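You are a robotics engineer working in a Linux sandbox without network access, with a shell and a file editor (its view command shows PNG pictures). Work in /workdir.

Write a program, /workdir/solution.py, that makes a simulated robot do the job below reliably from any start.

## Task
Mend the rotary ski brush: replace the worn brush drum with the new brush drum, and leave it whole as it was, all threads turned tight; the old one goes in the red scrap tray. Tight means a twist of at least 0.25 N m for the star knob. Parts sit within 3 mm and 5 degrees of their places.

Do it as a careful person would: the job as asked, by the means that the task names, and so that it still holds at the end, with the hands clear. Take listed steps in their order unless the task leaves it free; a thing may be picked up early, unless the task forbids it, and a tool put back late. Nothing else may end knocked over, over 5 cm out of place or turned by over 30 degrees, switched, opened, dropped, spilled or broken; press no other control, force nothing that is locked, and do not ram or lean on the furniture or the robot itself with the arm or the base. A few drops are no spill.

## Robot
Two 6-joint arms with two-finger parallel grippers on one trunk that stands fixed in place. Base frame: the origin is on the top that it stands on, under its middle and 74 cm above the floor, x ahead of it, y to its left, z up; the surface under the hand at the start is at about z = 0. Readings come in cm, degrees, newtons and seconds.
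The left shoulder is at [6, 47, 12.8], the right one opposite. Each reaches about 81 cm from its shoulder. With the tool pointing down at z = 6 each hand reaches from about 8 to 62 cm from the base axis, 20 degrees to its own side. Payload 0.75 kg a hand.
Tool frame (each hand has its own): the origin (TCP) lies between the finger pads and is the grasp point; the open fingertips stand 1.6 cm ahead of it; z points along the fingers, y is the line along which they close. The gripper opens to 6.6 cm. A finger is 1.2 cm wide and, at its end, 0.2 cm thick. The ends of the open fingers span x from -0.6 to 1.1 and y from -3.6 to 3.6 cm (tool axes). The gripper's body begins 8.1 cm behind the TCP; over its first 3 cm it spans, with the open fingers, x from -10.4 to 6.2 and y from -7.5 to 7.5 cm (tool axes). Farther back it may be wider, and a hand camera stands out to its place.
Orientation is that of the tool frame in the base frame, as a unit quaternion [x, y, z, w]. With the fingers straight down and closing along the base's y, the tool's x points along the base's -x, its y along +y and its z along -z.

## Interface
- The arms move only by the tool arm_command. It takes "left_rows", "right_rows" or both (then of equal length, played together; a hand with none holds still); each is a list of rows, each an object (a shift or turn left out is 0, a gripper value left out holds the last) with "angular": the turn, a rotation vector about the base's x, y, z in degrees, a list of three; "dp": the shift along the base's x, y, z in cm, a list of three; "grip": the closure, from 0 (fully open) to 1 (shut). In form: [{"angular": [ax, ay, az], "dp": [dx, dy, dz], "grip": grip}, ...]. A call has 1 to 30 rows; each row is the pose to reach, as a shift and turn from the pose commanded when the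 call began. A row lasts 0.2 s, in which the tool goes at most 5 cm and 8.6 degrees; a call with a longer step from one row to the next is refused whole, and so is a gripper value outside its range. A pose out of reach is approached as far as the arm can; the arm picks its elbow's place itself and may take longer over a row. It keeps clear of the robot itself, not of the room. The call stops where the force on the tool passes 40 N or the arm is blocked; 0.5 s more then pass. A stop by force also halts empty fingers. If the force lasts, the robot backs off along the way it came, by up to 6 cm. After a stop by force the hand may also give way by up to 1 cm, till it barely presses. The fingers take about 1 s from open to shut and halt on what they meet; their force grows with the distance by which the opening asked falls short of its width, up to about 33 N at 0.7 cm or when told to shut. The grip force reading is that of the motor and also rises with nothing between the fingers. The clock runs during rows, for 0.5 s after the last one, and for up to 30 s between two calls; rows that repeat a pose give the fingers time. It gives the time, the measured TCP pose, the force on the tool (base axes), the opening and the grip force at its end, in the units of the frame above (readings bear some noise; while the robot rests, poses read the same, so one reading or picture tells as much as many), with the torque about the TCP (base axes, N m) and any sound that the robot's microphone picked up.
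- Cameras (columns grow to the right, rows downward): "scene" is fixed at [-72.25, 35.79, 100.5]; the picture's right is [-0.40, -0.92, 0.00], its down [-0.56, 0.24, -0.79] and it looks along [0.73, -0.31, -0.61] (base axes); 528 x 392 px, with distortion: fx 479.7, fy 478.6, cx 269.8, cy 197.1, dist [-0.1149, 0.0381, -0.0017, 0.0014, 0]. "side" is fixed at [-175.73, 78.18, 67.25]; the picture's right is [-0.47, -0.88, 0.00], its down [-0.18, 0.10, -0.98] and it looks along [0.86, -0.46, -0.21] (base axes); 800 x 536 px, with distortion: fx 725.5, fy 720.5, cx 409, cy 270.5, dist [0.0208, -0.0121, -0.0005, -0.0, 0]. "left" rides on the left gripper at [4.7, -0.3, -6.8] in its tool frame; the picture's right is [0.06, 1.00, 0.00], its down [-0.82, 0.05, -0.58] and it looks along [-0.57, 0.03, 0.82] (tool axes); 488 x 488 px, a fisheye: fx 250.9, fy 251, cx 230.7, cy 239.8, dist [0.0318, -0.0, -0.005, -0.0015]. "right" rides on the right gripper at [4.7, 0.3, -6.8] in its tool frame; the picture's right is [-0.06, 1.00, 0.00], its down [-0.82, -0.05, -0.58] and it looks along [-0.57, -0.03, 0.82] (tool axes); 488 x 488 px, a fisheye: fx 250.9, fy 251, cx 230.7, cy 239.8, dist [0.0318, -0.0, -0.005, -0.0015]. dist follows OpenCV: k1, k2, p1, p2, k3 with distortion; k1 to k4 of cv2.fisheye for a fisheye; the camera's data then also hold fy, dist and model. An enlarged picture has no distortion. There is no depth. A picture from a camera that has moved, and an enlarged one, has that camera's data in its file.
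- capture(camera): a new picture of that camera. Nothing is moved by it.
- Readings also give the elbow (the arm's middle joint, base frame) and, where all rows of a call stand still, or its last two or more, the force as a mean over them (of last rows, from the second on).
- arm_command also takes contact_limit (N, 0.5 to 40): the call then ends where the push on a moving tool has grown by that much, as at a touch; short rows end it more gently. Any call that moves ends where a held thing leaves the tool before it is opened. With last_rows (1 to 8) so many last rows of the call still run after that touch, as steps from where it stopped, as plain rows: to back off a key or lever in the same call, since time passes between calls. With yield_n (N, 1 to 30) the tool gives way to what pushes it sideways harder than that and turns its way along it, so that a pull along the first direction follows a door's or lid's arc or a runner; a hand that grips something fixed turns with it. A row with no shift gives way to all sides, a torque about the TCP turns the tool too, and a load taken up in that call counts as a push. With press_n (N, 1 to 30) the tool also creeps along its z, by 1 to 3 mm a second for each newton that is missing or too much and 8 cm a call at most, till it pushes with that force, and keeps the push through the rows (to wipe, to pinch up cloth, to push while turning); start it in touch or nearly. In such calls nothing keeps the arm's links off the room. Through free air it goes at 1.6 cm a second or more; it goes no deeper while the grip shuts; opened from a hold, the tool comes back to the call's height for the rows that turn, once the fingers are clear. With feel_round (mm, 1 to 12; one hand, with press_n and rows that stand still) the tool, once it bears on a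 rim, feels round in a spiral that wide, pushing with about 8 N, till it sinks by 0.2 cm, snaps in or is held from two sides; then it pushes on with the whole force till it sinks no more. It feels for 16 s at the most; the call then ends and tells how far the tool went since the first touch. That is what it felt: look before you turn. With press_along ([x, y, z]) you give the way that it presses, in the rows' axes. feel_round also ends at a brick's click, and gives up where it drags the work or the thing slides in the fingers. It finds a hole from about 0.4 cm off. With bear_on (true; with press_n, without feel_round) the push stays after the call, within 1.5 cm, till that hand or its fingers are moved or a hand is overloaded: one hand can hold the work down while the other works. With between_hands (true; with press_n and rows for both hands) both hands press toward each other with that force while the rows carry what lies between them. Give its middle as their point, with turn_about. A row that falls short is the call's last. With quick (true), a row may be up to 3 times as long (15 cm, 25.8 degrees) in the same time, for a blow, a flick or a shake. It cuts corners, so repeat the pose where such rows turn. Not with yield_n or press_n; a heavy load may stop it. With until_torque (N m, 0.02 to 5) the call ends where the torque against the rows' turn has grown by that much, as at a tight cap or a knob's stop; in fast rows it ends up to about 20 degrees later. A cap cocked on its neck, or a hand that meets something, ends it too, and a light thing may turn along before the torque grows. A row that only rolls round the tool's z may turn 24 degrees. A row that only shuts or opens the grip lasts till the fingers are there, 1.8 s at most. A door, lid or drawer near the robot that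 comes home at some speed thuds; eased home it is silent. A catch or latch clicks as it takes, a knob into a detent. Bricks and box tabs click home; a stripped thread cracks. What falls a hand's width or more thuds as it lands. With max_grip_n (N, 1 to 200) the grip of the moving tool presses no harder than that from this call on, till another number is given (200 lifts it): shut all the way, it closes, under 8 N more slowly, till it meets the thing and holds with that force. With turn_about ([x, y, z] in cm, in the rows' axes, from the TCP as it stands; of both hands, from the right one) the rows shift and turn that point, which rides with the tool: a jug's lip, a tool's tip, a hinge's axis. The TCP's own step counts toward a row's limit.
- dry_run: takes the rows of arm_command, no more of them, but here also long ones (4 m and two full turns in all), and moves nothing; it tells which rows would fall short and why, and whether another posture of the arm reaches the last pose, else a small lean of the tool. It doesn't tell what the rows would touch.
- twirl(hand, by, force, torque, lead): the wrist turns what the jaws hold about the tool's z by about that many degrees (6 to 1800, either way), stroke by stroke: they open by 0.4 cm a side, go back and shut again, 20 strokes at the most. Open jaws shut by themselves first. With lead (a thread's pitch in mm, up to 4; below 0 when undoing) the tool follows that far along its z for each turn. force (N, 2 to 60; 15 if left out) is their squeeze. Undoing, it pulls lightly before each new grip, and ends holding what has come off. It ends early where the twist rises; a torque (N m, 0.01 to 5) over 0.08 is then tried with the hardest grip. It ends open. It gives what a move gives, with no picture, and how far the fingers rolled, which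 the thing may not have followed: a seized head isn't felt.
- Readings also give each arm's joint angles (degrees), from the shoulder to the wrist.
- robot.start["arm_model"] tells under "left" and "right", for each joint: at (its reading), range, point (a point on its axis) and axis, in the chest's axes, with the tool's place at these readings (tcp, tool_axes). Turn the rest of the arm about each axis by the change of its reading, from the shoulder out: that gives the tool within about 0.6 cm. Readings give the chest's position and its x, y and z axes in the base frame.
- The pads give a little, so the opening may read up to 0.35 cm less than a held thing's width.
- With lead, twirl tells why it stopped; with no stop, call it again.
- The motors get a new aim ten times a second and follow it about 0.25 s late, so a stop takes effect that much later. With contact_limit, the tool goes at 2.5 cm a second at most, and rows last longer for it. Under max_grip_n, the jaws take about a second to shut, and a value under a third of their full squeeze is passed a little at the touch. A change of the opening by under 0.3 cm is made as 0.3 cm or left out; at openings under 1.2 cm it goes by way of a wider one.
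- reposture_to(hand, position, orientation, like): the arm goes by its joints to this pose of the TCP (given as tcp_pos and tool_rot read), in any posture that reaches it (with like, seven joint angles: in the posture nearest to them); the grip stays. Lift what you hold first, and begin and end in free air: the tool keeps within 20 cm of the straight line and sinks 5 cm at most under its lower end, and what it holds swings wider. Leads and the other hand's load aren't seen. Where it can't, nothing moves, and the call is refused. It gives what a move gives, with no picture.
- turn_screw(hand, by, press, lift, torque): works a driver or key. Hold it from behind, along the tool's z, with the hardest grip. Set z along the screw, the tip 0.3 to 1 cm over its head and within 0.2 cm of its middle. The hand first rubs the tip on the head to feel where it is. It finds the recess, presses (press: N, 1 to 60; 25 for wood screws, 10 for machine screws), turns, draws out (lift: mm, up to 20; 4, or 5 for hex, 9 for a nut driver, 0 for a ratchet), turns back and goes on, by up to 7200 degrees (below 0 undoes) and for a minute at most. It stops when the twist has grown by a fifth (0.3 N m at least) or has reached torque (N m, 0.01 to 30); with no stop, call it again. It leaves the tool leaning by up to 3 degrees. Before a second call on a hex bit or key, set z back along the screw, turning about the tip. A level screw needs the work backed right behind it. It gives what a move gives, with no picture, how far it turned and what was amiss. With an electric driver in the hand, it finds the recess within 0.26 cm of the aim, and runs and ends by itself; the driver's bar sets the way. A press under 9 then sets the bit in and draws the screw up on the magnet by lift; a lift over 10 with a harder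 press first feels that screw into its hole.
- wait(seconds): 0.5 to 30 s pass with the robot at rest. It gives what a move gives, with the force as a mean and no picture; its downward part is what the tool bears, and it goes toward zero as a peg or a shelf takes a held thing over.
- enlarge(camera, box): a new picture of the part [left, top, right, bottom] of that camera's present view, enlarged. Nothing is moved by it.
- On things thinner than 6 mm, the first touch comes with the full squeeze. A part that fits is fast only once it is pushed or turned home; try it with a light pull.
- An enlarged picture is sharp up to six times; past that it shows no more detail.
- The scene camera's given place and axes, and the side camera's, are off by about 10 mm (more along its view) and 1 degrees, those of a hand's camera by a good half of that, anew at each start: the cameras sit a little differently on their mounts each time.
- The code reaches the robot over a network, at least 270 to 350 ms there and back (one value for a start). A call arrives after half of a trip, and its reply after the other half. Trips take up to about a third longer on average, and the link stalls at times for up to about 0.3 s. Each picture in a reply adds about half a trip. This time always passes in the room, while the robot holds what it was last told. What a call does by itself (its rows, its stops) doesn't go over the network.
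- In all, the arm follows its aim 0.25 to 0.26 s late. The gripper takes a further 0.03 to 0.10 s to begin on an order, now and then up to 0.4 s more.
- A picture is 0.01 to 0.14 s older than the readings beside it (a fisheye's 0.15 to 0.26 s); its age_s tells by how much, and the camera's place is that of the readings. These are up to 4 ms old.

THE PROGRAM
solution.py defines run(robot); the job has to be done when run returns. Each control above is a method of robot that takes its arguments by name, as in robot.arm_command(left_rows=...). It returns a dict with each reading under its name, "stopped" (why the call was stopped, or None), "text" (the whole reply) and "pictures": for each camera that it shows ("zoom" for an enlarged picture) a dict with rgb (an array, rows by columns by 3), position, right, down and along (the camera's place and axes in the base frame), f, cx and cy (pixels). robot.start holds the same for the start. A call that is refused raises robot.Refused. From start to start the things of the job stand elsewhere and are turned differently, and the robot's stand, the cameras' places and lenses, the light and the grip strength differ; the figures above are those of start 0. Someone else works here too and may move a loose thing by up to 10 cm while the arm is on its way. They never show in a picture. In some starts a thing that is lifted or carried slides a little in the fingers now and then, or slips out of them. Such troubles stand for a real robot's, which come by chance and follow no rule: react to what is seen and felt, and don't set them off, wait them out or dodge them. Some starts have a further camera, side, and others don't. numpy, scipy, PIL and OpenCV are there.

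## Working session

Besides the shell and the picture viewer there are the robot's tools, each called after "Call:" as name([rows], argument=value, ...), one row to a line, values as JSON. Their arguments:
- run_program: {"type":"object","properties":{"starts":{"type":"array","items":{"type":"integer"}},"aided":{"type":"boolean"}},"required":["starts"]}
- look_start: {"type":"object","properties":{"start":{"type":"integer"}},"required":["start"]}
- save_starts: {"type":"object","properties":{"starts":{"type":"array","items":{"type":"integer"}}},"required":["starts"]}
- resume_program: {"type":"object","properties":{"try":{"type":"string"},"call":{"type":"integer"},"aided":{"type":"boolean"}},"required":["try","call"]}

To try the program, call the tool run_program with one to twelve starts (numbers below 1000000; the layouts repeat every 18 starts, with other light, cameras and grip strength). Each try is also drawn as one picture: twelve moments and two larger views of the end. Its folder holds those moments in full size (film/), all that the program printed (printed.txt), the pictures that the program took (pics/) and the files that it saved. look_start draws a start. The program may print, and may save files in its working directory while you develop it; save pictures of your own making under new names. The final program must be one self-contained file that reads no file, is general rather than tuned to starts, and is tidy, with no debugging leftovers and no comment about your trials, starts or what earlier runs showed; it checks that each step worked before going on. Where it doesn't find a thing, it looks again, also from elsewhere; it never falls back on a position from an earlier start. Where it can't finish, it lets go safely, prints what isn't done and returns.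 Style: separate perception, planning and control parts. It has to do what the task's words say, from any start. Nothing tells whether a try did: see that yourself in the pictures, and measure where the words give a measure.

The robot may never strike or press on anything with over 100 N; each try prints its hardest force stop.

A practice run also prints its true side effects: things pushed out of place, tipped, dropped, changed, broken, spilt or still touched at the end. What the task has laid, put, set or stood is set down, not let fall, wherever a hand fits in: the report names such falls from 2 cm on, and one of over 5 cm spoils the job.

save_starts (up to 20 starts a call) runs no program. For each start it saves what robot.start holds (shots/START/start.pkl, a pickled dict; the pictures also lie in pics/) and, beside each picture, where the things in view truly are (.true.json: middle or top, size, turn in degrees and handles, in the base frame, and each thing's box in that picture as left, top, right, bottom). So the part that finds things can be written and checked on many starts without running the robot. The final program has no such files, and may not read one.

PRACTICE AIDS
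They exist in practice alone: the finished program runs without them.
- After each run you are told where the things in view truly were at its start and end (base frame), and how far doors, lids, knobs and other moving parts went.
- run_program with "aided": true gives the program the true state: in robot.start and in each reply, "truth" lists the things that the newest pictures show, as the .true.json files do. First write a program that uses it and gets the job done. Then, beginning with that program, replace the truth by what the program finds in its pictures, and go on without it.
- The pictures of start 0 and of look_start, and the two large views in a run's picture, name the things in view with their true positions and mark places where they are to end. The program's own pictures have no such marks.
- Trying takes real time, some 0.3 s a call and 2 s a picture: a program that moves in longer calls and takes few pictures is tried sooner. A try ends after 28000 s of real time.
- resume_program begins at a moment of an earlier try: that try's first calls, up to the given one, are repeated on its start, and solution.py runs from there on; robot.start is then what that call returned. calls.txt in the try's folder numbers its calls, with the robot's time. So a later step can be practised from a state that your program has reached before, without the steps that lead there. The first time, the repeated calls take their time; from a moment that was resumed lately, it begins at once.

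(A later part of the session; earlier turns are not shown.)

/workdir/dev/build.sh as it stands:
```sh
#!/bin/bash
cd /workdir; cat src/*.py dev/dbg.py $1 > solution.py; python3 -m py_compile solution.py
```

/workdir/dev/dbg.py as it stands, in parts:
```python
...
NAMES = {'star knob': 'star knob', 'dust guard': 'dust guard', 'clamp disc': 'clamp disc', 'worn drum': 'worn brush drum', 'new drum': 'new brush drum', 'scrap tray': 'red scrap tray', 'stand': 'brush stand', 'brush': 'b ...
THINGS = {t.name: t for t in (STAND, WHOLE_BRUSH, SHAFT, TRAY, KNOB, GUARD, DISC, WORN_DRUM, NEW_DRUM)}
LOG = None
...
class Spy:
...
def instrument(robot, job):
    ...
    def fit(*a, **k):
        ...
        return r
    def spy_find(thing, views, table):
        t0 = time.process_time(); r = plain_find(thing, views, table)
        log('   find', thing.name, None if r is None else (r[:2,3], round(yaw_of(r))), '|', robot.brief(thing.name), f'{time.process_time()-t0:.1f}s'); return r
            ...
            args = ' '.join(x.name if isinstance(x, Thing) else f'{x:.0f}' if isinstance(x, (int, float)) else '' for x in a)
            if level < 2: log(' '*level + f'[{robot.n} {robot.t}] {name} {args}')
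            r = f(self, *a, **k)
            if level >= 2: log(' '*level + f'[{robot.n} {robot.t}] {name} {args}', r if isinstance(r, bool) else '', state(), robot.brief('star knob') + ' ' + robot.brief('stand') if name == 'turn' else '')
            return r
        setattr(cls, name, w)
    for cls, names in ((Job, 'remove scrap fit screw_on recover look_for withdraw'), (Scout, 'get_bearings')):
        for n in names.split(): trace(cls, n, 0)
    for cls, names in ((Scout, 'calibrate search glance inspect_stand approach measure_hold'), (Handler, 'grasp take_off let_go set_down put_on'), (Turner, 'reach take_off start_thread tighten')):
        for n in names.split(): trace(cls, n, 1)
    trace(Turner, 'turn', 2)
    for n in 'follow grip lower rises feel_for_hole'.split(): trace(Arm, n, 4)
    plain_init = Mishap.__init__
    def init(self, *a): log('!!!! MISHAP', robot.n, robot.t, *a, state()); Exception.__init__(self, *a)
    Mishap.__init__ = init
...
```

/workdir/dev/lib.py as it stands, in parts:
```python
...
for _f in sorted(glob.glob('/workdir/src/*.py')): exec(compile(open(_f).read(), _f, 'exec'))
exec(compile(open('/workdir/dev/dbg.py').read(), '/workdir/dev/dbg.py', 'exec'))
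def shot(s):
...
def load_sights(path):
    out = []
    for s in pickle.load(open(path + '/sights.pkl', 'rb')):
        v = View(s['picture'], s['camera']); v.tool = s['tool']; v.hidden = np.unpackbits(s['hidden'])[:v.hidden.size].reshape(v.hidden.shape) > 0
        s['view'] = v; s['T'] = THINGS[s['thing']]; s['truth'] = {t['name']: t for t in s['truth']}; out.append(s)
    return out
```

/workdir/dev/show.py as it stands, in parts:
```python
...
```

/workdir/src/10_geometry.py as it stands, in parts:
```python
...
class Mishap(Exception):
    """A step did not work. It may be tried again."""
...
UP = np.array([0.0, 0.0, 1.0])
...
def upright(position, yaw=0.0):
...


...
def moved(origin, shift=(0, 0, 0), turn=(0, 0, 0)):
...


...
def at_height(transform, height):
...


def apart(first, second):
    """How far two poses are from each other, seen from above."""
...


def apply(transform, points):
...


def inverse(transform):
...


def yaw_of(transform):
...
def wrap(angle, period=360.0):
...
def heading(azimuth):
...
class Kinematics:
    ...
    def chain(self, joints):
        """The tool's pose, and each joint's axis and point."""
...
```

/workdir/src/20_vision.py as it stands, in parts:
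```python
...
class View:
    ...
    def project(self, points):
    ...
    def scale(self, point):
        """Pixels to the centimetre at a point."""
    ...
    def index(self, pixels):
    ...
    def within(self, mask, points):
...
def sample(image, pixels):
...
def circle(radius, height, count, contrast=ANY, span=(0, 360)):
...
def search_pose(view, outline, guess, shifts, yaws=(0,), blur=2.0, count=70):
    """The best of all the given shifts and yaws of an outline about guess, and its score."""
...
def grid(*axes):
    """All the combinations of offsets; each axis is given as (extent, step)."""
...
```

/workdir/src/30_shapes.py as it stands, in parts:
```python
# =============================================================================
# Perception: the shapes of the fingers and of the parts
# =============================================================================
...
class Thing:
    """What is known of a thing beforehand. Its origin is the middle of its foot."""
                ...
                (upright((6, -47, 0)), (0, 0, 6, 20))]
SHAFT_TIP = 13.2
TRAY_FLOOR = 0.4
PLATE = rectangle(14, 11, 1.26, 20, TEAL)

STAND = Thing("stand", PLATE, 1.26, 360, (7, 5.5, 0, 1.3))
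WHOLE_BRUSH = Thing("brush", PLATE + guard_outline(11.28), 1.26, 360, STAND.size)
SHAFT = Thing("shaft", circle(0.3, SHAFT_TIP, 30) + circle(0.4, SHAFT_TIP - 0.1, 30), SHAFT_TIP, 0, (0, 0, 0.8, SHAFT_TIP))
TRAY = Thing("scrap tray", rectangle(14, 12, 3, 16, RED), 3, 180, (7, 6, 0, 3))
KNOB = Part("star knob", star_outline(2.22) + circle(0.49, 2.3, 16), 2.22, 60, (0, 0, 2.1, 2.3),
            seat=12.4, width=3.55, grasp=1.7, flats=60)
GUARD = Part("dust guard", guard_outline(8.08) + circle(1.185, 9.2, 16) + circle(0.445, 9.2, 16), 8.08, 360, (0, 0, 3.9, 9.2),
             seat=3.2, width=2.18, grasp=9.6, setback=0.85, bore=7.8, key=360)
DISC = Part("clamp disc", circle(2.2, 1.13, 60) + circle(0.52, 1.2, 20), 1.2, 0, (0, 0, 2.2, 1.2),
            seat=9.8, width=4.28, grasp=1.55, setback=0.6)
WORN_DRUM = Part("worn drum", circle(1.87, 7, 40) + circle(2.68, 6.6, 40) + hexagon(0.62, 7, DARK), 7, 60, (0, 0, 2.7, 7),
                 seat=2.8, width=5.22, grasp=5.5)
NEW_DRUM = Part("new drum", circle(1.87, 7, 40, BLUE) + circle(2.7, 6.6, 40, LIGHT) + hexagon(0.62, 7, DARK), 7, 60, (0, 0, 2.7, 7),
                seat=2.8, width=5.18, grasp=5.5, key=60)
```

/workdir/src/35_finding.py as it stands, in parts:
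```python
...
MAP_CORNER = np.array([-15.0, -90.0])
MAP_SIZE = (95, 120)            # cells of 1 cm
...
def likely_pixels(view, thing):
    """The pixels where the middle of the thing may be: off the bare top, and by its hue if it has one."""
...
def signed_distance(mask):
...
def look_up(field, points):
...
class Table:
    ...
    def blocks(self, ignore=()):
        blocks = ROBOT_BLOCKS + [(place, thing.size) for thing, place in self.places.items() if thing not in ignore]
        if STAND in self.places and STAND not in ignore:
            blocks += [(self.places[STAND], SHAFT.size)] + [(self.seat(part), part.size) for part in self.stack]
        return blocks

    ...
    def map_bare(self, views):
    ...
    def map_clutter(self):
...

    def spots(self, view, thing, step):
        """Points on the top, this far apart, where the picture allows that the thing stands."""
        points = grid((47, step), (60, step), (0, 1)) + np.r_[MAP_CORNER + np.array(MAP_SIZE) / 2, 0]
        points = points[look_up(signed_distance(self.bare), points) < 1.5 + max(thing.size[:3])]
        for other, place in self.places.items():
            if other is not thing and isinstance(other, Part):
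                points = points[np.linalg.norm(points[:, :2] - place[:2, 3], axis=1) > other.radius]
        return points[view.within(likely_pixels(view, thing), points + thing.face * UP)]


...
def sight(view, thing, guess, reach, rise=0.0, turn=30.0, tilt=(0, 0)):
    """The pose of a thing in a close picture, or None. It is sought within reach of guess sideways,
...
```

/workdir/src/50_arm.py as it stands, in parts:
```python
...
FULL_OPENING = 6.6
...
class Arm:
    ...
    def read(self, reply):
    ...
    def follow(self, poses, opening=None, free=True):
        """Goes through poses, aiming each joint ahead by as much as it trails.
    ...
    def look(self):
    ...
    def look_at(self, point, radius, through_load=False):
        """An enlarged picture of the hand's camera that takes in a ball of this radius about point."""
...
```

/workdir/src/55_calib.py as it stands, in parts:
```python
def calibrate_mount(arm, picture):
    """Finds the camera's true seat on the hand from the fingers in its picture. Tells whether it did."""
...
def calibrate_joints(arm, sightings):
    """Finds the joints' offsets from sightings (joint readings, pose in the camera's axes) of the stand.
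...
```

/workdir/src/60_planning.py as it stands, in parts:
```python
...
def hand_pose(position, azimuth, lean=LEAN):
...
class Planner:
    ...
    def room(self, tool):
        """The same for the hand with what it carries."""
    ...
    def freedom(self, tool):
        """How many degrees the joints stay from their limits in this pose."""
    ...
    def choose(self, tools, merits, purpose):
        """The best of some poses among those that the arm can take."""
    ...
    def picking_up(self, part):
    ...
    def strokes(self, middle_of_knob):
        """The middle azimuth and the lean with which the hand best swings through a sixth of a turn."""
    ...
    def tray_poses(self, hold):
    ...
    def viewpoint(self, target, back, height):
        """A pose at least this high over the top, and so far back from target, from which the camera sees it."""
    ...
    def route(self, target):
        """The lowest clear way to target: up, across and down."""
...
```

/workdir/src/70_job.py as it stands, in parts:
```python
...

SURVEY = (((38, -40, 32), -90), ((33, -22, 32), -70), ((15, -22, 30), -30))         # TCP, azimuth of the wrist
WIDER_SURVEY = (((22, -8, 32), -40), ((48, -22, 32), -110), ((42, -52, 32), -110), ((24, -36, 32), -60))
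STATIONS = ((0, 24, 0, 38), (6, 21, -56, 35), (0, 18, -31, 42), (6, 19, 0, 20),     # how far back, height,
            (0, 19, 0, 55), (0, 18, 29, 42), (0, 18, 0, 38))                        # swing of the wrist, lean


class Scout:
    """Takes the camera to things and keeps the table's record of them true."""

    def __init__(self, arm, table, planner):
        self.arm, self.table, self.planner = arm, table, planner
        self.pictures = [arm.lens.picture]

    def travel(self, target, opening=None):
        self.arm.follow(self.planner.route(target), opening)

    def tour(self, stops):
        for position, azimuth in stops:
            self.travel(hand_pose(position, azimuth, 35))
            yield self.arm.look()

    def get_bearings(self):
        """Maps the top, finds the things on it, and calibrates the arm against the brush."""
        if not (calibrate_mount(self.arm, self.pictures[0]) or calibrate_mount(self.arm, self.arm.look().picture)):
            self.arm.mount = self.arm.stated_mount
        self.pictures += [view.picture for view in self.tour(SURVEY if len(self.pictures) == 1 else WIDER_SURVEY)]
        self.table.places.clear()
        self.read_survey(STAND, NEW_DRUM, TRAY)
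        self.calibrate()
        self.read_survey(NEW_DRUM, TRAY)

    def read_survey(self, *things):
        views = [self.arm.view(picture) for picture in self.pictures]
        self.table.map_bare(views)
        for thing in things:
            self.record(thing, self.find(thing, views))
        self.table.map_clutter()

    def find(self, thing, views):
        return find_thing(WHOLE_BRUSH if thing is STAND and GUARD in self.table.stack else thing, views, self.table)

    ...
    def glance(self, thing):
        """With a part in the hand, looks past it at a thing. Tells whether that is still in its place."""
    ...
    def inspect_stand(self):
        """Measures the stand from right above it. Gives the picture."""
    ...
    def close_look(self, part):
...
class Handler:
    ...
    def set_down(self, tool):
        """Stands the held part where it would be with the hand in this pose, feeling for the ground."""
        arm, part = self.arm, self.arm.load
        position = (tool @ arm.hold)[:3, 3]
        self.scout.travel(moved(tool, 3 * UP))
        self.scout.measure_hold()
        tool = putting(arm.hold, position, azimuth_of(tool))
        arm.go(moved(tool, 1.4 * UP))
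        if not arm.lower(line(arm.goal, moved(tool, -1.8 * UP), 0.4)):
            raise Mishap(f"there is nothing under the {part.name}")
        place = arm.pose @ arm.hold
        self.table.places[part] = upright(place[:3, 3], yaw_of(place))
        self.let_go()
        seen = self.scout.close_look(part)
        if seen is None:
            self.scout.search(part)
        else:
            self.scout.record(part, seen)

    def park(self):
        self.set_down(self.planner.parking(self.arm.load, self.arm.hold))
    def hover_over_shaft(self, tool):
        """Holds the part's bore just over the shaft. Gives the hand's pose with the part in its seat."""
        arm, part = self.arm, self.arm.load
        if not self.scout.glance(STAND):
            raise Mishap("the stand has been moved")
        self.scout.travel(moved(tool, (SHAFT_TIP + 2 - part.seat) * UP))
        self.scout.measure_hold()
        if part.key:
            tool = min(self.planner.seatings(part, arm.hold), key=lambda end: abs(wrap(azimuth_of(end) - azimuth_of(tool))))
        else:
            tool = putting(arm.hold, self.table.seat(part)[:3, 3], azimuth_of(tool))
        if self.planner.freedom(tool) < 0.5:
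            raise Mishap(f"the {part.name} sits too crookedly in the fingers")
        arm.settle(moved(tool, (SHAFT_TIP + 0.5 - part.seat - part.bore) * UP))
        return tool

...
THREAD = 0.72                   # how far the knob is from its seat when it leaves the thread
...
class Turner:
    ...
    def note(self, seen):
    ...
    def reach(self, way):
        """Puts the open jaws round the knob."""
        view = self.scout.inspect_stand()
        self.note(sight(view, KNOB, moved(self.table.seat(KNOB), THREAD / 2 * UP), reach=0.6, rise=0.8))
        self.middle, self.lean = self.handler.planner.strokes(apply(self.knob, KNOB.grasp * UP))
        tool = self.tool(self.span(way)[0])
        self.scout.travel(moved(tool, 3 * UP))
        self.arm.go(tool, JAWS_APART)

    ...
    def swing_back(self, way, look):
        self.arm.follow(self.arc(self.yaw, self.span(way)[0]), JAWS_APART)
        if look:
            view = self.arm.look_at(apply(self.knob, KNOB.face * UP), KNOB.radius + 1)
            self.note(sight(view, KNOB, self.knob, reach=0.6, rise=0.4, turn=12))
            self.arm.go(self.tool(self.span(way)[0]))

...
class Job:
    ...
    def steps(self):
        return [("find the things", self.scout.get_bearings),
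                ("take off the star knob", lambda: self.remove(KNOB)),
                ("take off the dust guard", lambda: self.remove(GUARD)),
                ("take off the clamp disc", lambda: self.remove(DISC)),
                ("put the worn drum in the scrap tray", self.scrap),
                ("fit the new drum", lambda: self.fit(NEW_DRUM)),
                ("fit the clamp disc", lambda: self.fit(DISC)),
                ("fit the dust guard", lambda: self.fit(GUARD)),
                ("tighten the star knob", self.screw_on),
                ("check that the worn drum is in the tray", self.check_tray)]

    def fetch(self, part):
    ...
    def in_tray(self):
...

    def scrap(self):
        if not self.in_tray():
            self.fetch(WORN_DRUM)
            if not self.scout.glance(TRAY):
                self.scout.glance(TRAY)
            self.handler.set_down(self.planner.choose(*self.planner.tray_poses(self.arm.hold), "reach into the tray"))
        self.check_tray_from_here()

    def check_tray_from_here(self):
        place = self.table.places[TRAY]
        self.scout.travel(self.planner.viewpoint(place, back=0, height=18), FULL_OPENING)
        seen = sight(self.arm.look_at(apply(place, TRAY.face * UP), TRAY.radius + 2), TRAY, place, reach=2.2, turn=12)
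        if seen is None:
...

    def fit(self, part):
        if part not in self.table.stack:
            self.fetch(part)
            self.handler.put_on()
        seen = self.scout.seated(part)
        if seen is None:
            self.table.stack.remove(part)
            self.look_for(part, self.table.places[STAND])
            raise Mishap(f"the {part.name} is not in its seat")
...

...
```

```bash
cd /workdir; sed -i 's/circle(2.2, 1.13, 60) + circle(0.52, 1.2, 20)/circle(2.17, 1.17, 60) + circle(0.51, 1.2, 20)/' src/30_shapes.py; cat > dev/t12.py <<'EOF'
# false positives: look for every part where another thing was seen
exec(open('/workdir/dev/lib.py').read())
pf = fit_pose; last = {}
def fit_pose(*a, **k): last['f'] = pf(*a, **k); return last['f']
res = {}
for r in sys.argv[1:]:
    for i, s in enumerate(load_sights(glob.glob(f'/workdir/runs/{r}')[0])[:47]):
        if not isinstance(s['T'], Part) or s['k'].get('tilt') or s['k']['reach'] == 0.6: continue
        on = s['k']['reach'] < 1
        for P in (KNOB, GUARD, DISC, WORN_DRUM, NEW_DRUM):
            g = at_height(s['found'], P.seat if on else 0)
            sight(s['view'], P, g, reach=0.5 if on else 1.0, rise=0.8); T, q = last['f']
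            res.setdefault((P.name, s['thing'], on), []).append(f'{q:.2f}/{T[2,3]-g[2,3]:.1f}/{apart(T, g):.1f}')
for k in sorted(res): print(k, ' '.join(res[k]))
EOF
python3 dev/t12.py 027_start36 027_start39 027_start41
```

```text
('clamp disc', 'clamp disc', False) 0.84/-0.7/0.1 0.87/-0.6/0.1 0.80/0.3/0.0 0.89/0.2/0.0 0.73/0.2/0.1
('clamp disc', 'clamp disc', True) 0.85/-0.2/0.0 0.70/-0.0/0.3 0.77/-0.0/0.2 0.89/0.1/0.0 0.83/-0.5/0.4 0.85/0.2/0.0
('clamp disc', 'dust guard', False) 0.72/-2.0/1.6 0.72/-3.1/1.8 0.74/-2.5/1.7
('clamp disc', 'dust guard', True) 0.44/-0.1/0.1 0.33/0.1/0.0 0.41/-0.3/0.1
('clamp disc', 'new drum', False) 0.21/-1.1/0.9 0.23/-1.0/1.0 0.27/2.5/0.4 0.20/1.8/0.1 0.21/-1.1/1.1 0.24/-0.8/0.9 0.20/-1.7/1.4
('clamp disc', 'new drum', True) 0.35/-0.8/0.3 0.35/-0.5/0.3
('clamp disc', 'star knob', False) 0.40/-0.4/0.2 0.35/0.2/0.2 0.40/-0.1/0.2
('clamp disc', 'worn drum', False) 0.24/-0.6/1.1 0.79/3.2/0.2 0.16/-0.3/1.3 0.81/3.3/0.2 0.24/-0.9/1.5 0.73/3.7/0.2
('clamp disc', 'worn drum', True) 0.80/1.4/0.2 0.37/-0.5/0.3 0.51/-2.4/0.3 0.43/-2.6/0.2
('dust guard', 'clamp disc', False) 0.09/-0.9/1.1 0.15/-0.8/1.0 0.13/-0.4/1.1 0.14/-0.5/1.1 0.18/-0.8/1.4
('dust guard', 'clamp disc', True) 0.23/-0.2/0.1 0.22/-1.2/0.5 0.22/-1.3/0.5 0.17/-1.5/0.2 0.21/0.2/0.2 0.18/-1.3/0.2
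('dust guard', 'dust guard', False) 0.91/-0.4/0.0 0.96/0.3/0.0 0.82/0.1/0.0
('dust guard', 'dust guard', True) 0.97/-0.0/0.0 0.96/0.1/0.0 0.95/0.2/0.0
('dust guard', 'new drum', False) 0.14/1.0/0.5 0.25/1.2/0.5 0.16/0.3/0.4 0.10/1.1/1.0 0.16/1.3/0.2 0.20/1.1/0.4 0.17/-0.1/0.2
('dust guard', 'new drum', True) 0.23/-1.3/0.2 0.23/-0.7/0.2
('dust guard', 'star knob', False) 0.19/-1.0/0.9 0.08/-1.0/1.0 0.21/-0.5/0.9
('dust guard', 'worn drum', False) 0.26/0.6/0.7 0.21/1.1/0.3 0.17/0.9/1.0 0.15/0.6/0.8 0.28/0.4/1.1 0.21/-0.1/0.0
('dust guard', 'worn drum', True) 0.17/-0.0/0.2 0.19/0.0/0.2 0.13/-0.8/0.7 0.21/0.4/0.2
('new drum', 'clamp disc', False) 0.10/0.7/1.4 0.13/0.8/1.3 0.10/0.7/0.8 0.07/-0.5/1.4 0.12/0.4/0.7
('new drum', 'clamp disc', True) 0.33/-1.6/0.5 0.44/-0.1/0.3 0.44/-0.1/0.3 0.48/-2.4/0.3 0.41/0.0/0.2 0.29/0.6/0.5
('new drum', 'dust guard', False) 0.17/-0.5/0.9 0.26/-0.4/0.5 0.31/-0.4/0.4
('new drum', 'dust guard', True) 0.24/1.1/0.3 0.20/0.7/0.4 0.15/0.3/0.5
('new drum', 'new drum', False) 1.00/-0.1/0.0 1.00/-0.1/0.0 0.99/-0.1/0.0 1.00/-0.0/0.0 0.98/-0.1/0.0 0.97/-0.1/0.0 0.99/-0.1/0.0
('new drum', 'new drum', True) 0.93/-0.1/0.0 0.93/0.1/0.0
('new drum', 'star knob', False) 0.09/0.8/1.0 0.04/0.9/0.4 0.09/0.7/0.8
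('new drum', 'worn drum', False) 0.89/0.1/0.0 0.95/0.1/0.0 0.96/0.5/0.0 0.97/0.5/0.0 0.87/0.8/0.0 0.91/0.7/0.0
('new drum', 'worn drum', True) 0.82/-0.1/0.0 0.89/0.1/0.0 0.87/0.1/0.0 0.85/0.1/0.0
('star knob', 'clamp disc', False) 0.25/-0.3/0.2 0.25/-0.3/0.2 0.19/0.4/0.3 0.23/0.3/0.2 0.22/0.7/0.2
('star knob', 'clamp disc', True) 0.30/-0.1/0.1 0.27/-0.3/0.1 0.29/-0.6/0.2 0.26/0.4/0.4 0.31/0.6/0.0 0.21/-0.8/0.2
('star knob', 'dust guard', False) 0.32/0.9/0.7 0.28/0.9/0.8 0.30/0.8/0.9
('star knob', 'dust guard', True) 0.23/-0.5/0.2 0.14/-1.2/0.2 0.21/-0.2/0.2
('star knob', 'new drum', False) 0.22/0.2/1.4 0.26/0.7/1.0 0.23/-0.2/0.8 0.17/-1.4/1.0 0.25/-0.3/1.0 0.25/-0.3/0.8 0.26/-0.2/1.3
('star knob', 'new drum', True) 0.25/-1.4/0.3 0.25/-0.6/0.2
('star knob', 'star knob', False) 0.90/-0.2/0.0 0.89/0.3/0.0 0.77/0.4/0.0
('star knob', 'worn drum', False) 0.24/-0.7/1.1 0.24/-1.9/1.3 0.19/-0.6/0.4 0.21/-1.6/1.1 0.23/0.7/1.2 0.23/-0.1/1.1
('star knob', 'worn drum', True) 0.25/-0.9/0.3 0.21/-0.2/0.4 0.26/-0.7/0.3 0.23/-0.2/0.3
('worn drum', 'clamp disc', False) 0.11/0.1/1.3 0.13/-0.5/1.0 0.04/-0.7/1.0 0.10/-1.3/0.4 0.12/0.5/1.1
('worn drum', 'clamp disc', True) 0.29/0.5/0.4 0.44/0.0/0.3 0.40/0.0/0.3 0.43/0.1/0.0 0.42/0.1/0.2 0.30/0.8/0.5
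('worn drum', 'dust guard', False) 0.31/-0.6/0.4 0.29/-0.4/0.5 0.32/-0.9/0.5
('worn drum', 'dust guard', True) 0.25/1.1/0.3 0.21/0.5/0.7 0.22/0.8/0.7
('worn drum', 'new drum', False) 1.00/-0.0/0.0 1.00/-0.0/0.0 0.99/0.0/0.0 1.00/0.0/0.0 0.97/0.0/0.0 0.97/-0.0/0.0 0.96/-0.0/0.0
('worn drum', 'new drum', True) 0.93/-0.0/0.0 0.94/0.1/0.0
('worn drum', 'star knob', False) 0.23/1.0/0.4 0.08/-0.7/1.1 0.17/0.3/1.2
('worn drum', 'worn drum', False) 0.94/0.1/0.0 0.97/0.2/0.0 0.97/0.6/0.0 0.98/0.6/0.0 0.88/0.8/0.0 0.92/0.9/0.0
('worn drum', 'worn drum', True) 0.87/-0.1/0.0 0.89/0.2/0.0 0.90/0.2/0.0 0.88/0.2/0.0
```

```bash
cd /workdir; python3 - <<'EOF'
p='src/30_shapes.py'; s=open(p).read()
s=s.replace('''SHAFT = Thing("shaft", circle(0.3, SHAFT_TIP, 30) + circle(0.4, SHAFT_TIP - 0.1, 30), SHAFT_TIP, 0, (0, 0, 0.8, SHAFT_TIP))
''','')
s=s.replace("SHAFT_TIP = 13.2\n","SHAFT_TIP = 13.2\nSHAFT_SIZE = (0, 0, 0.8, SHAFT_TIP)\n")
open(p,'w').write(s)

p='src/35_finding.py'; s=open(p).read()
s=s.replace("SHAFT.size","SHAFT_SIZE")
a=s.index('    def spots(self')
s=s[:a]+'''    def spots(self, view, thing, step, ruled_out):
        """Points on the top, this far apart, where the picture allows that the thing stands."""
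        points = grid((47, step), (60, step), (0, 1)) + np.r_[MAP_CORNER + np.array(MAP_SIZE) / 2, 0]
        points = points[look_up(signed_distance(self.bare), points) < 1.5 + max(thing.size[:3])]
        taken = [place for other, place in self.places.items() if other is not thing and isinstance(other, Part)]
        for place in [*taken, *ruled_out]:
            points = points[np.linalg.norm(points[:, :2] - place[:2, 3], axis=1) > 2.5]
        return points[view.within(likely_pixels(view, thing), points + thing.face * UP)]


def find_thing(thing, views, table, ruled_out=()):
    """The thing's most likely pose, as some wide pictures agree on it, or None."""
    step = np.clip(max(thing.size[:3]) / 4.5, 0.5, 1.0)
    yaws = np.arange(0, thing.period or 10, 10)
    near = grid((1.5, 0.25), (1.5, 0.25), (0, 1))
    sightings = []
    for first in views:
        spots = table.spots(first, thing, step, ruled_out)
        if len(spots):
            guess, _ = search_pose(first, thing.outline, np.eye(4), spots, yaws, blur=3 * step, count=28)
            checks = [search_pose(view, thing.outline, guess, near, (-5, 0, 5), blur=1.2) for view in views]
            best = int(np.argmax([score for _, score in checks]))
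            sightings.append((sum(max(score, 0) ** 3 for _, score in checks), *checks[best], views[best]))
    if not sightings:
        return None
    _, guess, score, view = max(sightings, key=lambda sighting: sighting[0])
    place, _ = fit_pose(view, thing.outline, guess, (1, 1, 0.01, 0.01, 0.01, 10), (4, 3))
    return upright(place[:3, 3], yaw_of(place)) if score > 0.3 else None


def has_blue_hub(view, drum):
    hub = sample(view.tone, view.project(apply(drum, circle(1.25, NEW_DRUM.face, 16).points))[None])[0]
    return np.median(hub[:, 2] - hub[:, 0]) > 0.35


def sight(view, thing, guess, reach, rise=0.0, turn=30.0, tilt=(0, 0)):
    """The pose of a thing in a close picture, or None. It is sought within reach of guess sideways,
    within rise up and down, and turned and tilted (forward, sideways) by about so many degrees."""
    face = thing.face * UP
    step = max(reach / 14, 0.05)
    turn = min(turn, thing.period / 2)
    shifts = grid((reach, step), (reach, step), (rise, 0.4))
    blur = max(1.5, 0.5 * step * view.scale(apply(guess, face)))
    rough, _ = search_pose(view, thing.outline, guess, shifts, grid((turn, 6))[:, 0], blur, count=45)
    spread = np.array([1, 1, max(rise, 0.15), *tilt, turn]) + 0.005
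    found, share = fit_pose(view, thing.outline, rough, spread, (24, 18, 12, 8, 4)[0 if tilt[1] else 2:], face)
    if share < 0.58 or abs(found[2, 3] - guess[2, 3]) > rise + 0.4:
        return None
    if thing in (WORN_DRUM, NEW_DRUM) and has_blue_hub(view, found) != (thing is NEW_DRUM):
        return None
    return found if any(tilt) else upright(apply(found, face) - face, yaw_of(found))
'''
open(p,'w').write(s)

p='src/70_job.py'; s=open(p).read()
a=s.index('SURVEY = '); b=s.index('# =============================================================================\n# Control: handling')
s=s[:a]+'''SURVEY = (((38, -40, 32), -90), ((33, -22, 32), -70), ((15, -22, 30), -30))         # TCP, azimuth of the wrist
WIDER_SURVEY = (((22, -8, 32), -40), ((48, -22, 32), -110), ((42, -52, 32), -110), ((24, -36, 32), -60))
STATIONS = ((0, 24, 0, 38), (6, 21, -56, 35), (0, 18, -31, 42), (12, 22, -10, 42),  # how far back, height,
            (6, 19, 0, 20), (0, 19, 0, 55), (0, 18, 29, 42), (0, 18, 0, 38))        # swing of the wrist, lean


class Scout:
    """Takes the camera to things and keeps the table's record of them true."""

    def __init__(self, arm, table, planner):
        self.arm, self.table, self.planner = arm, table, planner
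        self.pictures = [arm.lens.picture]
        self.glimpse = np.eye(4)        # where the stand was when it was last seen past a held part

    def travel(self, target, opening=None):
        self.arm.follow(self.planner.route(target), opening)

    def tour(self, stops):
        for position, azimuth in stops:
            self.travel(hand_pose(position, azimuth, 35))
            yield self.arm.look()

    def sight(self, thing, place, **leeway):
        """The thing's pose as it is seen from here, near place, or None."""
        view = self.arm.look_at(apply(place, thing.face * UP), thing.radius + leeway["reach"] + 0.3)
        return sight(view, thing, place, **leeway)

    def get_bearings(self):
        """Maps the top, finds the things on it, and calibrates the arm against the brush."""
        if not (calibrate_mount(self.arm, self.pictures[0]) or calibrate_mount(self.arm, self.arm.look().picture)):
            self.arm.mount = self.arm.stated_mount
        self.pictures += [view.picture for view in self.tour(SURVEY if len(self.pictures) == 1 else WIDER_SURVEY)]
        self.table.places.clear()
        self.read_survey(STAND, NEW_DRUM, TRAY)
        self.calibrate()
        self.read_survey(NEW_DRUM, TRAY)

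    def read_survey(self, *things):
        views = [self.arm.view(picture) for picture in self.pictures]
        self.table.map_bare(views)
        for thing in things:
            self.record(thing, find_thing(self.looks_of(thing), views, self.table))
        self.table.map_clutter()

    def looks_of(self, thing):
        return WHOLE_BRUSH if thing is STAND and GUARD in self.table.stack else thing

    def record(self, thing, place):
        if place is None:
            raise Mishap(f"the {thing.name} is not to be seen")
        self.table.places[thing] = place

    def calibrate(self):
        arm, planner, brush, sightings = self.arm, self.planner, self.table.places[STAND], []
        middle, _ = planner.strokes(brush[:3, 3] + 18 * UP)
        for back, height, swing, lean in STATIONS:
            stations = [hand_pose(brush[:3, 3] + height * UP + far * heading(middle + swing), middle + swing, lean)
                        for far in back + np.array([0, 1.5, 3, 5])]
            for station in [tool for tool in stations if planner.freedom(tool) > 1 and planner.room(tool) > 0][:1]:
                self.travel(station)
                view = arm.look_at(apply(brush, 6 * UP), 10.5 if sightings else 13)
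                seen = sight(view, WHOLE_BRUSH, brush, reach=3 if sightings else 6, rise=1.6, turn=6, tilt=(5, 5))
                if seen is not None:
                    sightings.append((view.joints, inverse(view.camera) @ seen))
                    brush = upright(apply(seen, SHAFT_TIP * UP) - SHAFT_TIP * UP, yaw_of(seen))
        self.record(STAND, calibrate_joints(arm, sightings) if len(sightings) >= 4 else None)

    def search(self, thing):
        """Looks for a thing that is not where it was: from above that place, then from all over."""
        last, looks, ruled_out = self.table.places[thing], self.looks_of(thing), []
        self.travel(self.planner.viewpoint(last, back=10 * bool(self.arm.load), height=28))
        for view in itertools.chain([self.arm.look()], self.tour(SURVEY + WIDER_SURVEY)):
            ruled_out.clear()
            while len(ruled_out) < 2 and (place := find_thing(looks, [view], self.table, ruled_out)) is not None:
                seen = self.sight(thing, place, reach=1.5, rise=0.4 * isinstance(thing, Part), turn=12)
                if seen is not None:
                    return self.record(thing, seen)
                ruled_out.append(place)
        if isinstance(thing, Part):
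            del self.table.places[thing]
        self.record(thing, None)

    def refresh(self, thing, **leeway):
        """Brings the record of a thing up to date. Tells whether it was about where it had been."""
        place = self.table.places[thing]
        seen = self.sight(thing, place, reach=2.2, **leeway)
        if seen is None:
            self.search(thing)
            return False
        self.record(thing, seen)
        return apart(seen, place) < 1.2 and abs(wrap(yaw_of(seen) - yaw_of(place), thing.period or 360)) < 8

    def look_past_load(self, thing):
        height = max(20, 15 + self.arm.load.grasp)
        self.travel(self.planner.viewpoint(self.table.places[thing], back=14, height=height))

    def stand_stayed(self):
        """With a part in the hand: whether the stand is still where it was measured."""
        self.look_past_load(STAND)
        known = [self.table.places[STAND], self.glimpse]
        self.refresh(STAND, turn=12)
        self.glimpse = self.table.places[STAND]
        if min(apart(self.glimpse, place) for place in known) > 0.8:
            return False
        self.record(STAND, known[0])
        return True

    def inspect(self, thing):
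        """Measures the stand or the tray from right above it."""
        for _ in range(4):
            self.travel(self.planner.viewpoint(self.table.places[thing], back=0, height=18.5), FULL_OPENING)
            if self.refresh(thing, turn=12):
                return
        raise Mishap(f"the {thing.name} cannot be measured")

    def seated(self, part):
        """The part's pose on the shaft, or None if it is not seen in its seat."""
        self.inspect(STAND)
        seat = self.table.seat(part)
        seen = self.sight(part, seat, reach=0.5, rise=0.8)
        return seen if seen is not None and apart(seen, seat) < 0.4 and abs(seen[2, 3] - part.seat) < 0.8 else None

    def approach(self, part):
        """Brings the hand over a part on the top, till it sees it there. Gives the pose to grasp it in."""
        for _ in range(6):
            place, tool = self.table.places[part], self.planner.picking_up(part)
            self.travel(moved(tool, 4.5 * UP), FULL_OPENING)
            if self.refresh(part, rise=0.8):
                return self.table.places[part] @ inverse(place) @ tool
        raise Mishap(f"the {part.name} cannot be made out")

    def measure_hold(self):
        """Sees how the part now sits in the fingers, for it may have slid. Only a tall one shows a tilt."""
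        arm, part = self.arm, self.arm.load
        view = arm.look_at(apply(arm.pose @ arm.hold, part.face * UP), part.radius + 1, through_load=True)
        seen = sight(view, part, view.tool @ arm.hold, reach=0.8, rise=1.2, turn=12, tilt=(5 * (part.face > 5), 0))
        if seen is None:
            raise Mishap(f"the {part.name} sits badly in the fingers")
        arm.hold = inverse(view.tool) @ seen


'''+s[b:]
s=s.replace('''        seen = self.scout.close_look(part)
        if seen is None:
            self.scout.search(part)
        else:
            self.scout.record(part, seen)

    def park''','''        self.scout.refresh(part, rise=0.8)

    def park''')
s=s.replace("if not self.scout.glance(STAND):","if not self.scout.stand_stayed():")
s=s.replace('''        view = self.scout.inspect_stand()
        self.note(sight(view, KNOB, moved(self.table.seat(KNOB), THREAD / 2 * UP), reach=0.6, rise=0.8))
''','''        self.scout.inspect(STAND)
        self.note(self.scout.sight(KNOB, moved(self.table.seat(KNOB), THREAD / 2 * UP), reach=0.6, rise=0.8))
''')
s=s.replace('''            view = self.arm.look_at(apply(self.knob, KNOB.face * UP), KNOB.radius + 1)
            self.note(sight(view, KNOB, self.knob, reach=0.6, rise=0.4, turn=12))
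''','''            self.note(self.scout.sight(KNOB, self.knob, reach=0.6, rise=0.4, turn=12))
''')
a=s.index('    def scrap(self):'); b=s.index('    def fit(self, part):')
s=s[:a]+'''    def scrap(self):
        if not self.in_tray():
            self.fetch(WORN_DRUM)
            self.scout.look_past_load(TRAY)
            self.scout.refresh(TRAY, turn=12)
            self.handler.set_down(self.planner.choose(*self.planner.tray_poses(self.arm.hold), "reach into the tray"))
        self.scout.inspect(TRAY)
        self.scout.refresh(WORN_DRUM, rise=0.8)
        if not self.in_tray():
            raise Mishap("the worn drum is not in the tray")

'''+s[b:]
s=s.replace('self.check_tray)]','self.scrap)]').replace("self.scout.inspect_stand()","self.scout.inspect(STAND)")
open(p,'w').write(s)

p='dev/dbg.py'; s=open(p).read()
s=s.replace("STAND, WHOLE_BRUSH, SHAFT, TRAY","STAND, WHOLE_BRUSH, TRAY").replace("'calibrate search glance inspect_stand approach measure_hold'","'calibrate search stand_stayed inspect approach measure_hold'")
s=s.replace("def spy_find(thing, views, table):","def spy_find(thing, views, table, *a):").replace("plain_find(thing, views, table)","plain_find(thing, views, table, *a)")
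open(p,'w').write(s)
p='dev/lib.py'; s=open(p).read()
s=s.replace("THINGS[s['thing']]","THINGS.get(s['thing'])")
open(p,'w').write(s)
EOF
cat > dev/t13.py <<'EOF'
exec(open('/workdir/dev/lib.py').read())
for r in sys.argv[1:]:
    o = []
    for i, s in enumerate(load_sights(glob.glob(f'/workdir/runs/{r}')[0])[:50]):
        if 'drum' in s['thing']:
            v = s['view']; hub = sample(v.tone, v.project(apply(s['found'], circle(1.25, 7, 16).points))[None])[0]; o.append(f"{s['thing'][0]}{np.median(hub[:,2]-hub[:,0]):.2f}")
    print(o)
EOF
python3 dev/t13.py 027_start36 027_start39 027_start41
echo "def run(robot): dev_run(robot, state='/workdir/runs/027_start36/state6.pkl')" > dev/main_r.py; dev/build.sh dev/main_r.py
```

```text
['w-0.13', 'w-0.13', 'w-0.12', 'w-0.12', 'n0.93', 'n0.93', 'n1.04', 'n0.99']
['w-0.11', 'w-0.11', 'w-0.11', 'w-0.10', 'n1.11', 'n1.14', 'n1.13', 'n1.14']
['w-0.15', 'w-0.15', 'w-0.12', 'w-0.13', 'w-0.12', 'n1.08', 'n1.07', 'n1.08', 'n1.12', 'n1.13', 'n1.08']
```

Call:
resume_program(try="027_start36", call=250, aided=true)

```text
start 36: the program ran to its end; ended at 795 s after 187 calls; force stops 0; side effects: none; picture: runs/028_start36/film.png
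truly, at the start (base frame, cm): new brush drum middle [12.2, 0.0, 3.5], turned -148.0 degrees; clamp disc middle [3.5, -16.3, 10.4], turned -45.0 degrees; dust guard middle [4.4, -15.4, 7.8], turned -45.0 degrees; star knob middle [3.5, -16.3, 13.5], turned -45.0 degrees; worn brush drum middle [3.5, -16.3, 6.3], turned -45.0 degrees; scrap top [31.1, -26.8, 0.4], turned 177.0 degrees; red scrap tray middle [31.1, -26.8, 1.5], turned 177.0 degrees; leaflet middle [45.2, -7.3, 13.3], turned -51.0 degrees; brush stand middle [3.5, -16.3, 6.6], turned -45.0 degrees
truly, at the end (base frame, cm): new brush drum middle [3.5, -16.2, 6.3], turned -105.0 degrees; clamp disc middle [3.5, -16.1, 10.4], turned -45.0 degrees; dust guard middle [36.0, -53.0, 4.6], turned 82.0 degrees; star knob middle [37.3, -41.0, 1.2], turned -75.0 degrees; worn brush drum middle [31.0, -27.4, 3.9], turned -75.0 degrees; scrap top [31.1, -26.8, 0.4], turned 177.0 degrees; red scrap tray middle [31.1, -26.8, 1.5], turned 177.0 degrees; leaflet middle [45.2, -7.3, 13.3], turned -51.0 degrees
Trouble: the stand has been moved
Trouble: the hand has no room to fit the dust guard
Trouble: the hand has no room to fit the dust guard
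Trouble: the hand has no room to fit the dust guard
Trouble: the hand has no room to fit the dust guard
NOT DONE fit the dust guard
gave up 437 794.9
```

```bash
cd /workdir; grep -av "follow" runs/028_start36/log.txt | cut -c1-200 | head -80
```

```text
==== step 6 at call 250
[250 0] fit clamp disc
 [250 0] approach clamp disc
   sight#0 clamp disc q0.89 [ 46.93 -35.9   -0.65] y-96.8 t0.0 d [-0.02  0.07 -0.15] | clamp disc [46.9, -35.0, 0.6] y-96.0 t0 f0.0 0.2s 
 [254 509.2] grasp clamp disc  
    [258 514.5] lower  False p[ 47.23 -36.33   1.06] az-67 err[0.06 0.12 0.15] w6.59 F[2.1, -2.0, 5.4] Tz0.12 
    [259 516.5] grip 0  p[ 47.22 -36.34   1.05] az-67 err[0.06 0.11 0.15] w4.29 F[2.5, -1.1, 5.5] Tz0.08 
 [260 517.6] put_on 
 [261 517.6] stand_stayed 
   sight#1 stand q0.71 [  4.12 -16.62   0.12] y-45.7 t0.0 d [-0.05 -0.16  0.1 ] | stand [3.5, -16.2, 6.6] y-45.0 t0 f0.0 0.2s 
 [265 528.1] measure_hold 
   sight#2 clamp disc q0.82 [  3.94 -16.66  15.3 ] y-46.1 t0.1 d [0.05 0.04 0.1 ] | clamp disc [3.4, -16.3, 16.2] y-45.0 t0 f15.6 0.3s 
    [271 534.7] lower  True p[  4.58 -16.53  14.47] az-16 err[-0.06  0.03  0.37] w4.29 F[0.3, -2.5, 8.6] Tz-0.05 | clamp disc [3.5, -16.1, 13.8] y-44.0 t0 f13.2 
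   >> 272 ['the right tool went since the first touch: [0.03, -0.08, -3.35]', 'stopped in row 3 (right hand): it sank and bears again, or is held from two sides; the commanded pose is now the measured
    [272 544.4] feel_for_hole   p[  4.58 -16.65  11.14] az-15 err[-0.06 -0.09  0.  ] w4.29 F[-0.1, 0.7, 0.2] Tz-0.11 | clamp disc [3.5, -16.2, 10.4] y-44.0 t0 f9.8 
    [274 546.6] lower  True p[  4.56 -16.63  11.15] az-15 err[-0.08 -0.07  0.55] w4.29 F[3.1, -8.5, 9.3] Tz0.09 | clamp disc [3.5, -16.1, 10.4] y-44.0 t1 f9.8 
 [274 546.6] let_go 
 [276 549.3] inspect stand
   sight#3 stand q0.98 [  4.08 -16.58   0.01] y-45.8 t0.0 d [-0.08 -0.12  0.  ] | stand [3.5, -16.2, 6.6] y-45.0 t0 f0.0 0.2s 
   sight#4 clamp disc q0.84 [  4.11 -16.45   9.71] y-45.8 t0.0 d [ 0.03  0.14 -0.09] | clamp disc [3.5, -16.1, 10.4] y-45.0 t0 f9.8 0.1s 
==== step 7 at call 280
[280 551.8] fit dust guard
 [280 551.8] approach dust guard
   sight#5 dust guard q0.93 [ 36.88 -53.99  -0.39] y-152.7 t0.0 d [ 0.02  0.03 -0.06] | dust guard [37.7, -54.2, 4.6] y-152.0 t0 f0.0 1.3s 
 [283 558.5] grasp dust guard  
    [287 565.1] lower  False p[ 36.6  -54.67   9.3 ] az-113 err[0.05 0.11 0.09] w4.37 F[0.7, -1.2, 2.2] Tz0.0 
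    [288 566.6] grip 0  p[ 36.58 -54.68   9.17] az-113 err[ 0.02  0.09 -0.04] w2.26 F[0.2, 1.4, 1.1] Tz-0.1 
 [289 567.7] put_on 
 [290 567.7] stand_stayed 
   sight#6 stand q0.38 [  4.04 -16.53   0.01] y-45.9 t0.0 d [-0.04  0.06 -0.  ] | stand [3.5, -16.2, 6.6] y-45.0 t0 f0.0 0.2s NONE
 [293 573.0] search stand
   find stand (array([ 45.88, -31.56]), -4) | stand [3.5, -16.2, 6.6] y-45.0 t0 f0.0 0.1s
   sight#7 stand q0.50 [ 46.28 -30.99   0.01] y-3.7 t0.0 d [0.4  0.57 0.01] | stand [3.5, -16.2, 6.6] y-45.0 t0 f0.0 0.2s NONE
   find stand (array([ 45.98, -30.09]), -3) | stand [3.5, -16.2, 6.6] y-45.0 t0 f0.0 0.1s
   sight#8 stand q0.53 [ 46.35 -29.83  -0.  ] y-3.7 t0.0 d [ 0.37  0.27 -0.  ] | stand [3.5, -16.2, 6.6] y-45.0 t0 f0.0 0.2s NONE
   find stand (array([ 50.16, -19.69]), 130) | stand [3.5, -16.2, 6.6] y-45.0 t0 f0.0 (stale) 0.8s
   sight#9 stand q0.43 [ 49.9  -20.12  -0.02] y130.2 t0.0 d [-0.27 -0.43 -0.02] | stand [3.5, -16.2, 6.6] y-45.0 t0 f0.0 (stale) 0.2s NONE
   find stand (array([  4.44, -17.16]), 134) | stand [3.5, -16.2, 6.6] y-45.0 t0 f0.0 (stale) 0.7s
   sight#10 stand q0.77 [  4.61 -17.37   0.38] y134.2 t0.0 d [ 0.16 -0.21  0.38] | stand [3.5, -16.2, 6.6] y-45.0 t0 f0.0 (stale) 0.2s 
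!!!! MISHAP 302 581.8 the stand has been moved p[ 38.14 -39.88  31.78] az-90 err[ 0.14  0.12 -0.22] w2.26 F[-5.3, 1.5, -6.5] Tz-0.01 | dust guard [38.8, -39.7, 27.2] y-129.0 t8 f22.0
[302 581.8] recover 
 [303 581.8] set_down 
 [304 590.2] measure_hold 
   sight#11 dust guard q0.94 [ 36.79 -53.82   3.06] y-177.7 t0.9 d [ 0.01  0.03 -0.07] | dust guard [37.1, -54.1, 8.1] y-177.0 t1 f3.5 0.6s 
    [312 598.9] lower  True p[ 36.55 -54.46   9.14] az-139 err[0.15 0.07 0.5 ] w2.26 F[-1.6, -1.4, 11.8] Tz0.1 | dust guard [37.5, -54.4, 4.6] y-177.0 t0 f0.0 
 [312 598.9] let_go 
   sight#12 dust guard q0.95 [ 36.82 -53.92  -0.4 ] y-176.2 t0.0 d [-0.5  -0.02  0.08] | dust guard [37.3, -54.3, 4.6] y-175.0 t0 f0.0 1.2s 
    [317 606.8] grip 7  p[ 36.39 -54.67  19.06] az-138 err[ 0.03 -0.11  0.06] w6.59 F[1.0, -1.4, -2.8] Tz0.05 
 [317 606.8] inspect stand
   sight#13 stand q0.98 [  4.08 -16.61   0.02] y134.2 t0.0 d [-0.53  0.77 -0.36] | stand [3.5, -16.2, 6.6] y-45.0 t0 f0.0 0.2s 
[320 612.2] fit dust guard
 [320 612.2] approach dust guard
   sight#14 dust guard q0.92 [ 36.87 -53.91  -0.37] y-176.2 t0.0 d [0.05 0.01 0.03] | dust guard [37.3, -54.3, 4.6] y-175.0 t0 f0.0 1.3s 
 [323 618.2] grasp dust guard  
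    [327 625.1] lower  False p[ 36.43 -54.63   9.21] az-116 err[-0.06  0.04 -0.02] w4.37 F[0.9, -0.9, 2.7] Tz0.01 
    [328 626.6] grip 0  p[ 36.49 -54.58   9.2 ] az-116 err[-0.    0.1  -0.03] w2.18 F[-1.1, 0.7, 3.2] Tz0.01 
 [329 627.7] put_on 
!!!! MISHAP 329 627.7 the hand has no room to fit the dust guard p[ 36.48 -54.54  10.59] az-116 err[-0.02  0.14 -0.13] w2.15 F[0.2, 1.4, -4.3] Tz-0.03 | dust guard [37.1, -54.1, 6.0] y-180.0 t1 f1.3
[329 627.7] recover 
 [330 627.7] set_down 
 [331 631.9] measure_hold 
   sight#15 dust guard q0.98 [ 37.06 -53.98   3.05] y157.2 t0.1 d [ 0.11  0.16 -0.06] | dust guard [36.9, -54.2, 8.1] y158.0 t1 f3.5 0.7s 
    [339 640.7] lower  True p[ 36.49 -54.58   9.16] az-139 err[0.15 0.   0.53] w2.15 F[-1.4, -1.3, 9.5] Tz0.07 | dust guard [37.0, -54.3, 4.6] y157.0 t0 f0.0 
 [339 640.7] let_go 
   sight#16 dust guard q0.99 [ 36.98 -54.12  -0.36] y155.5 t0.0 d [-0.24 -0.13  0.11] | dust guard [36.8, -54.4, 4.6] y157.0 t0 f0.0 1.4s 
    [344 648.7] grip 7  p[ 36.41 -54.77  19.24] az-139 err[-0.02 -0.11  0.24] w6.59 F[-2.2, 1.4, -3.2] Tz-0.05 
 [344 648.7] inspect stand
   sight#17 stand q0.98 [  4.07 -16.6    0.01] y134.2 t0.0 d [-0.01  0.01 -0.01] | stand [3.5, -16.2, 6.6] y-45.0 t0 f0.0 0.2s 
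[347 654.0] fit dust guard
 [347 654.0] approach dust guard
   sight#18 dust guard q0.85 [ 37.03 -54.06  -0.37] y155.8 t0.0 d [ 0.05  0.06 -0.02] | dust guard [36.8, -54.4, 4.6] y157.0 t0 f0.0 1.1s 
 [350 659.8] grasp dust guard  
    [354 666.5] lower  False p[ 36.71 -54.72   9.18] az-114 err[ 0.02  0.12 -0.05] w4.41 F[0.6, -1.5, 4.9] Tz0.06 
    [355 668.0] grip 0  p[ 36.75 -54.69   9.18] az-114 err[ 0.06  0.15 -0.05] w2.3 F[0.3, -1.0, 3.7] Tz0.02 
 [356 669.0] put_on 
!!!! MISHAP 356 669.0 the hand has no room to fit the dust guard p[ 36.76 -54.79  10.53] az-114 err[ 0.07  0.05 -0.2 ] w2.3 F[-1.2, 0.3, -4.3] Tz0.0 | dust guard [36.8, -54.5, 6.0] y156.0 t0 f1.3
[356 669.0] recover 
 [357 669.0] set_down 
 [358 673.1] measure_hold 
   sight#19 dust guard q1.00 [ 37.19 -53.89   3.1 ] y130.5 t0.5 d [ 0.08  0.06 -0.04] | dust guard [36.5, -53.8, 8.1] y131.0 t0 f3.5 0.8s 
```

```bash
cd /workdir; python3 dev/show.py 3 520 36:1 36:6 36:7 36:10 36:11 36:2
```

```text
(no output)
```

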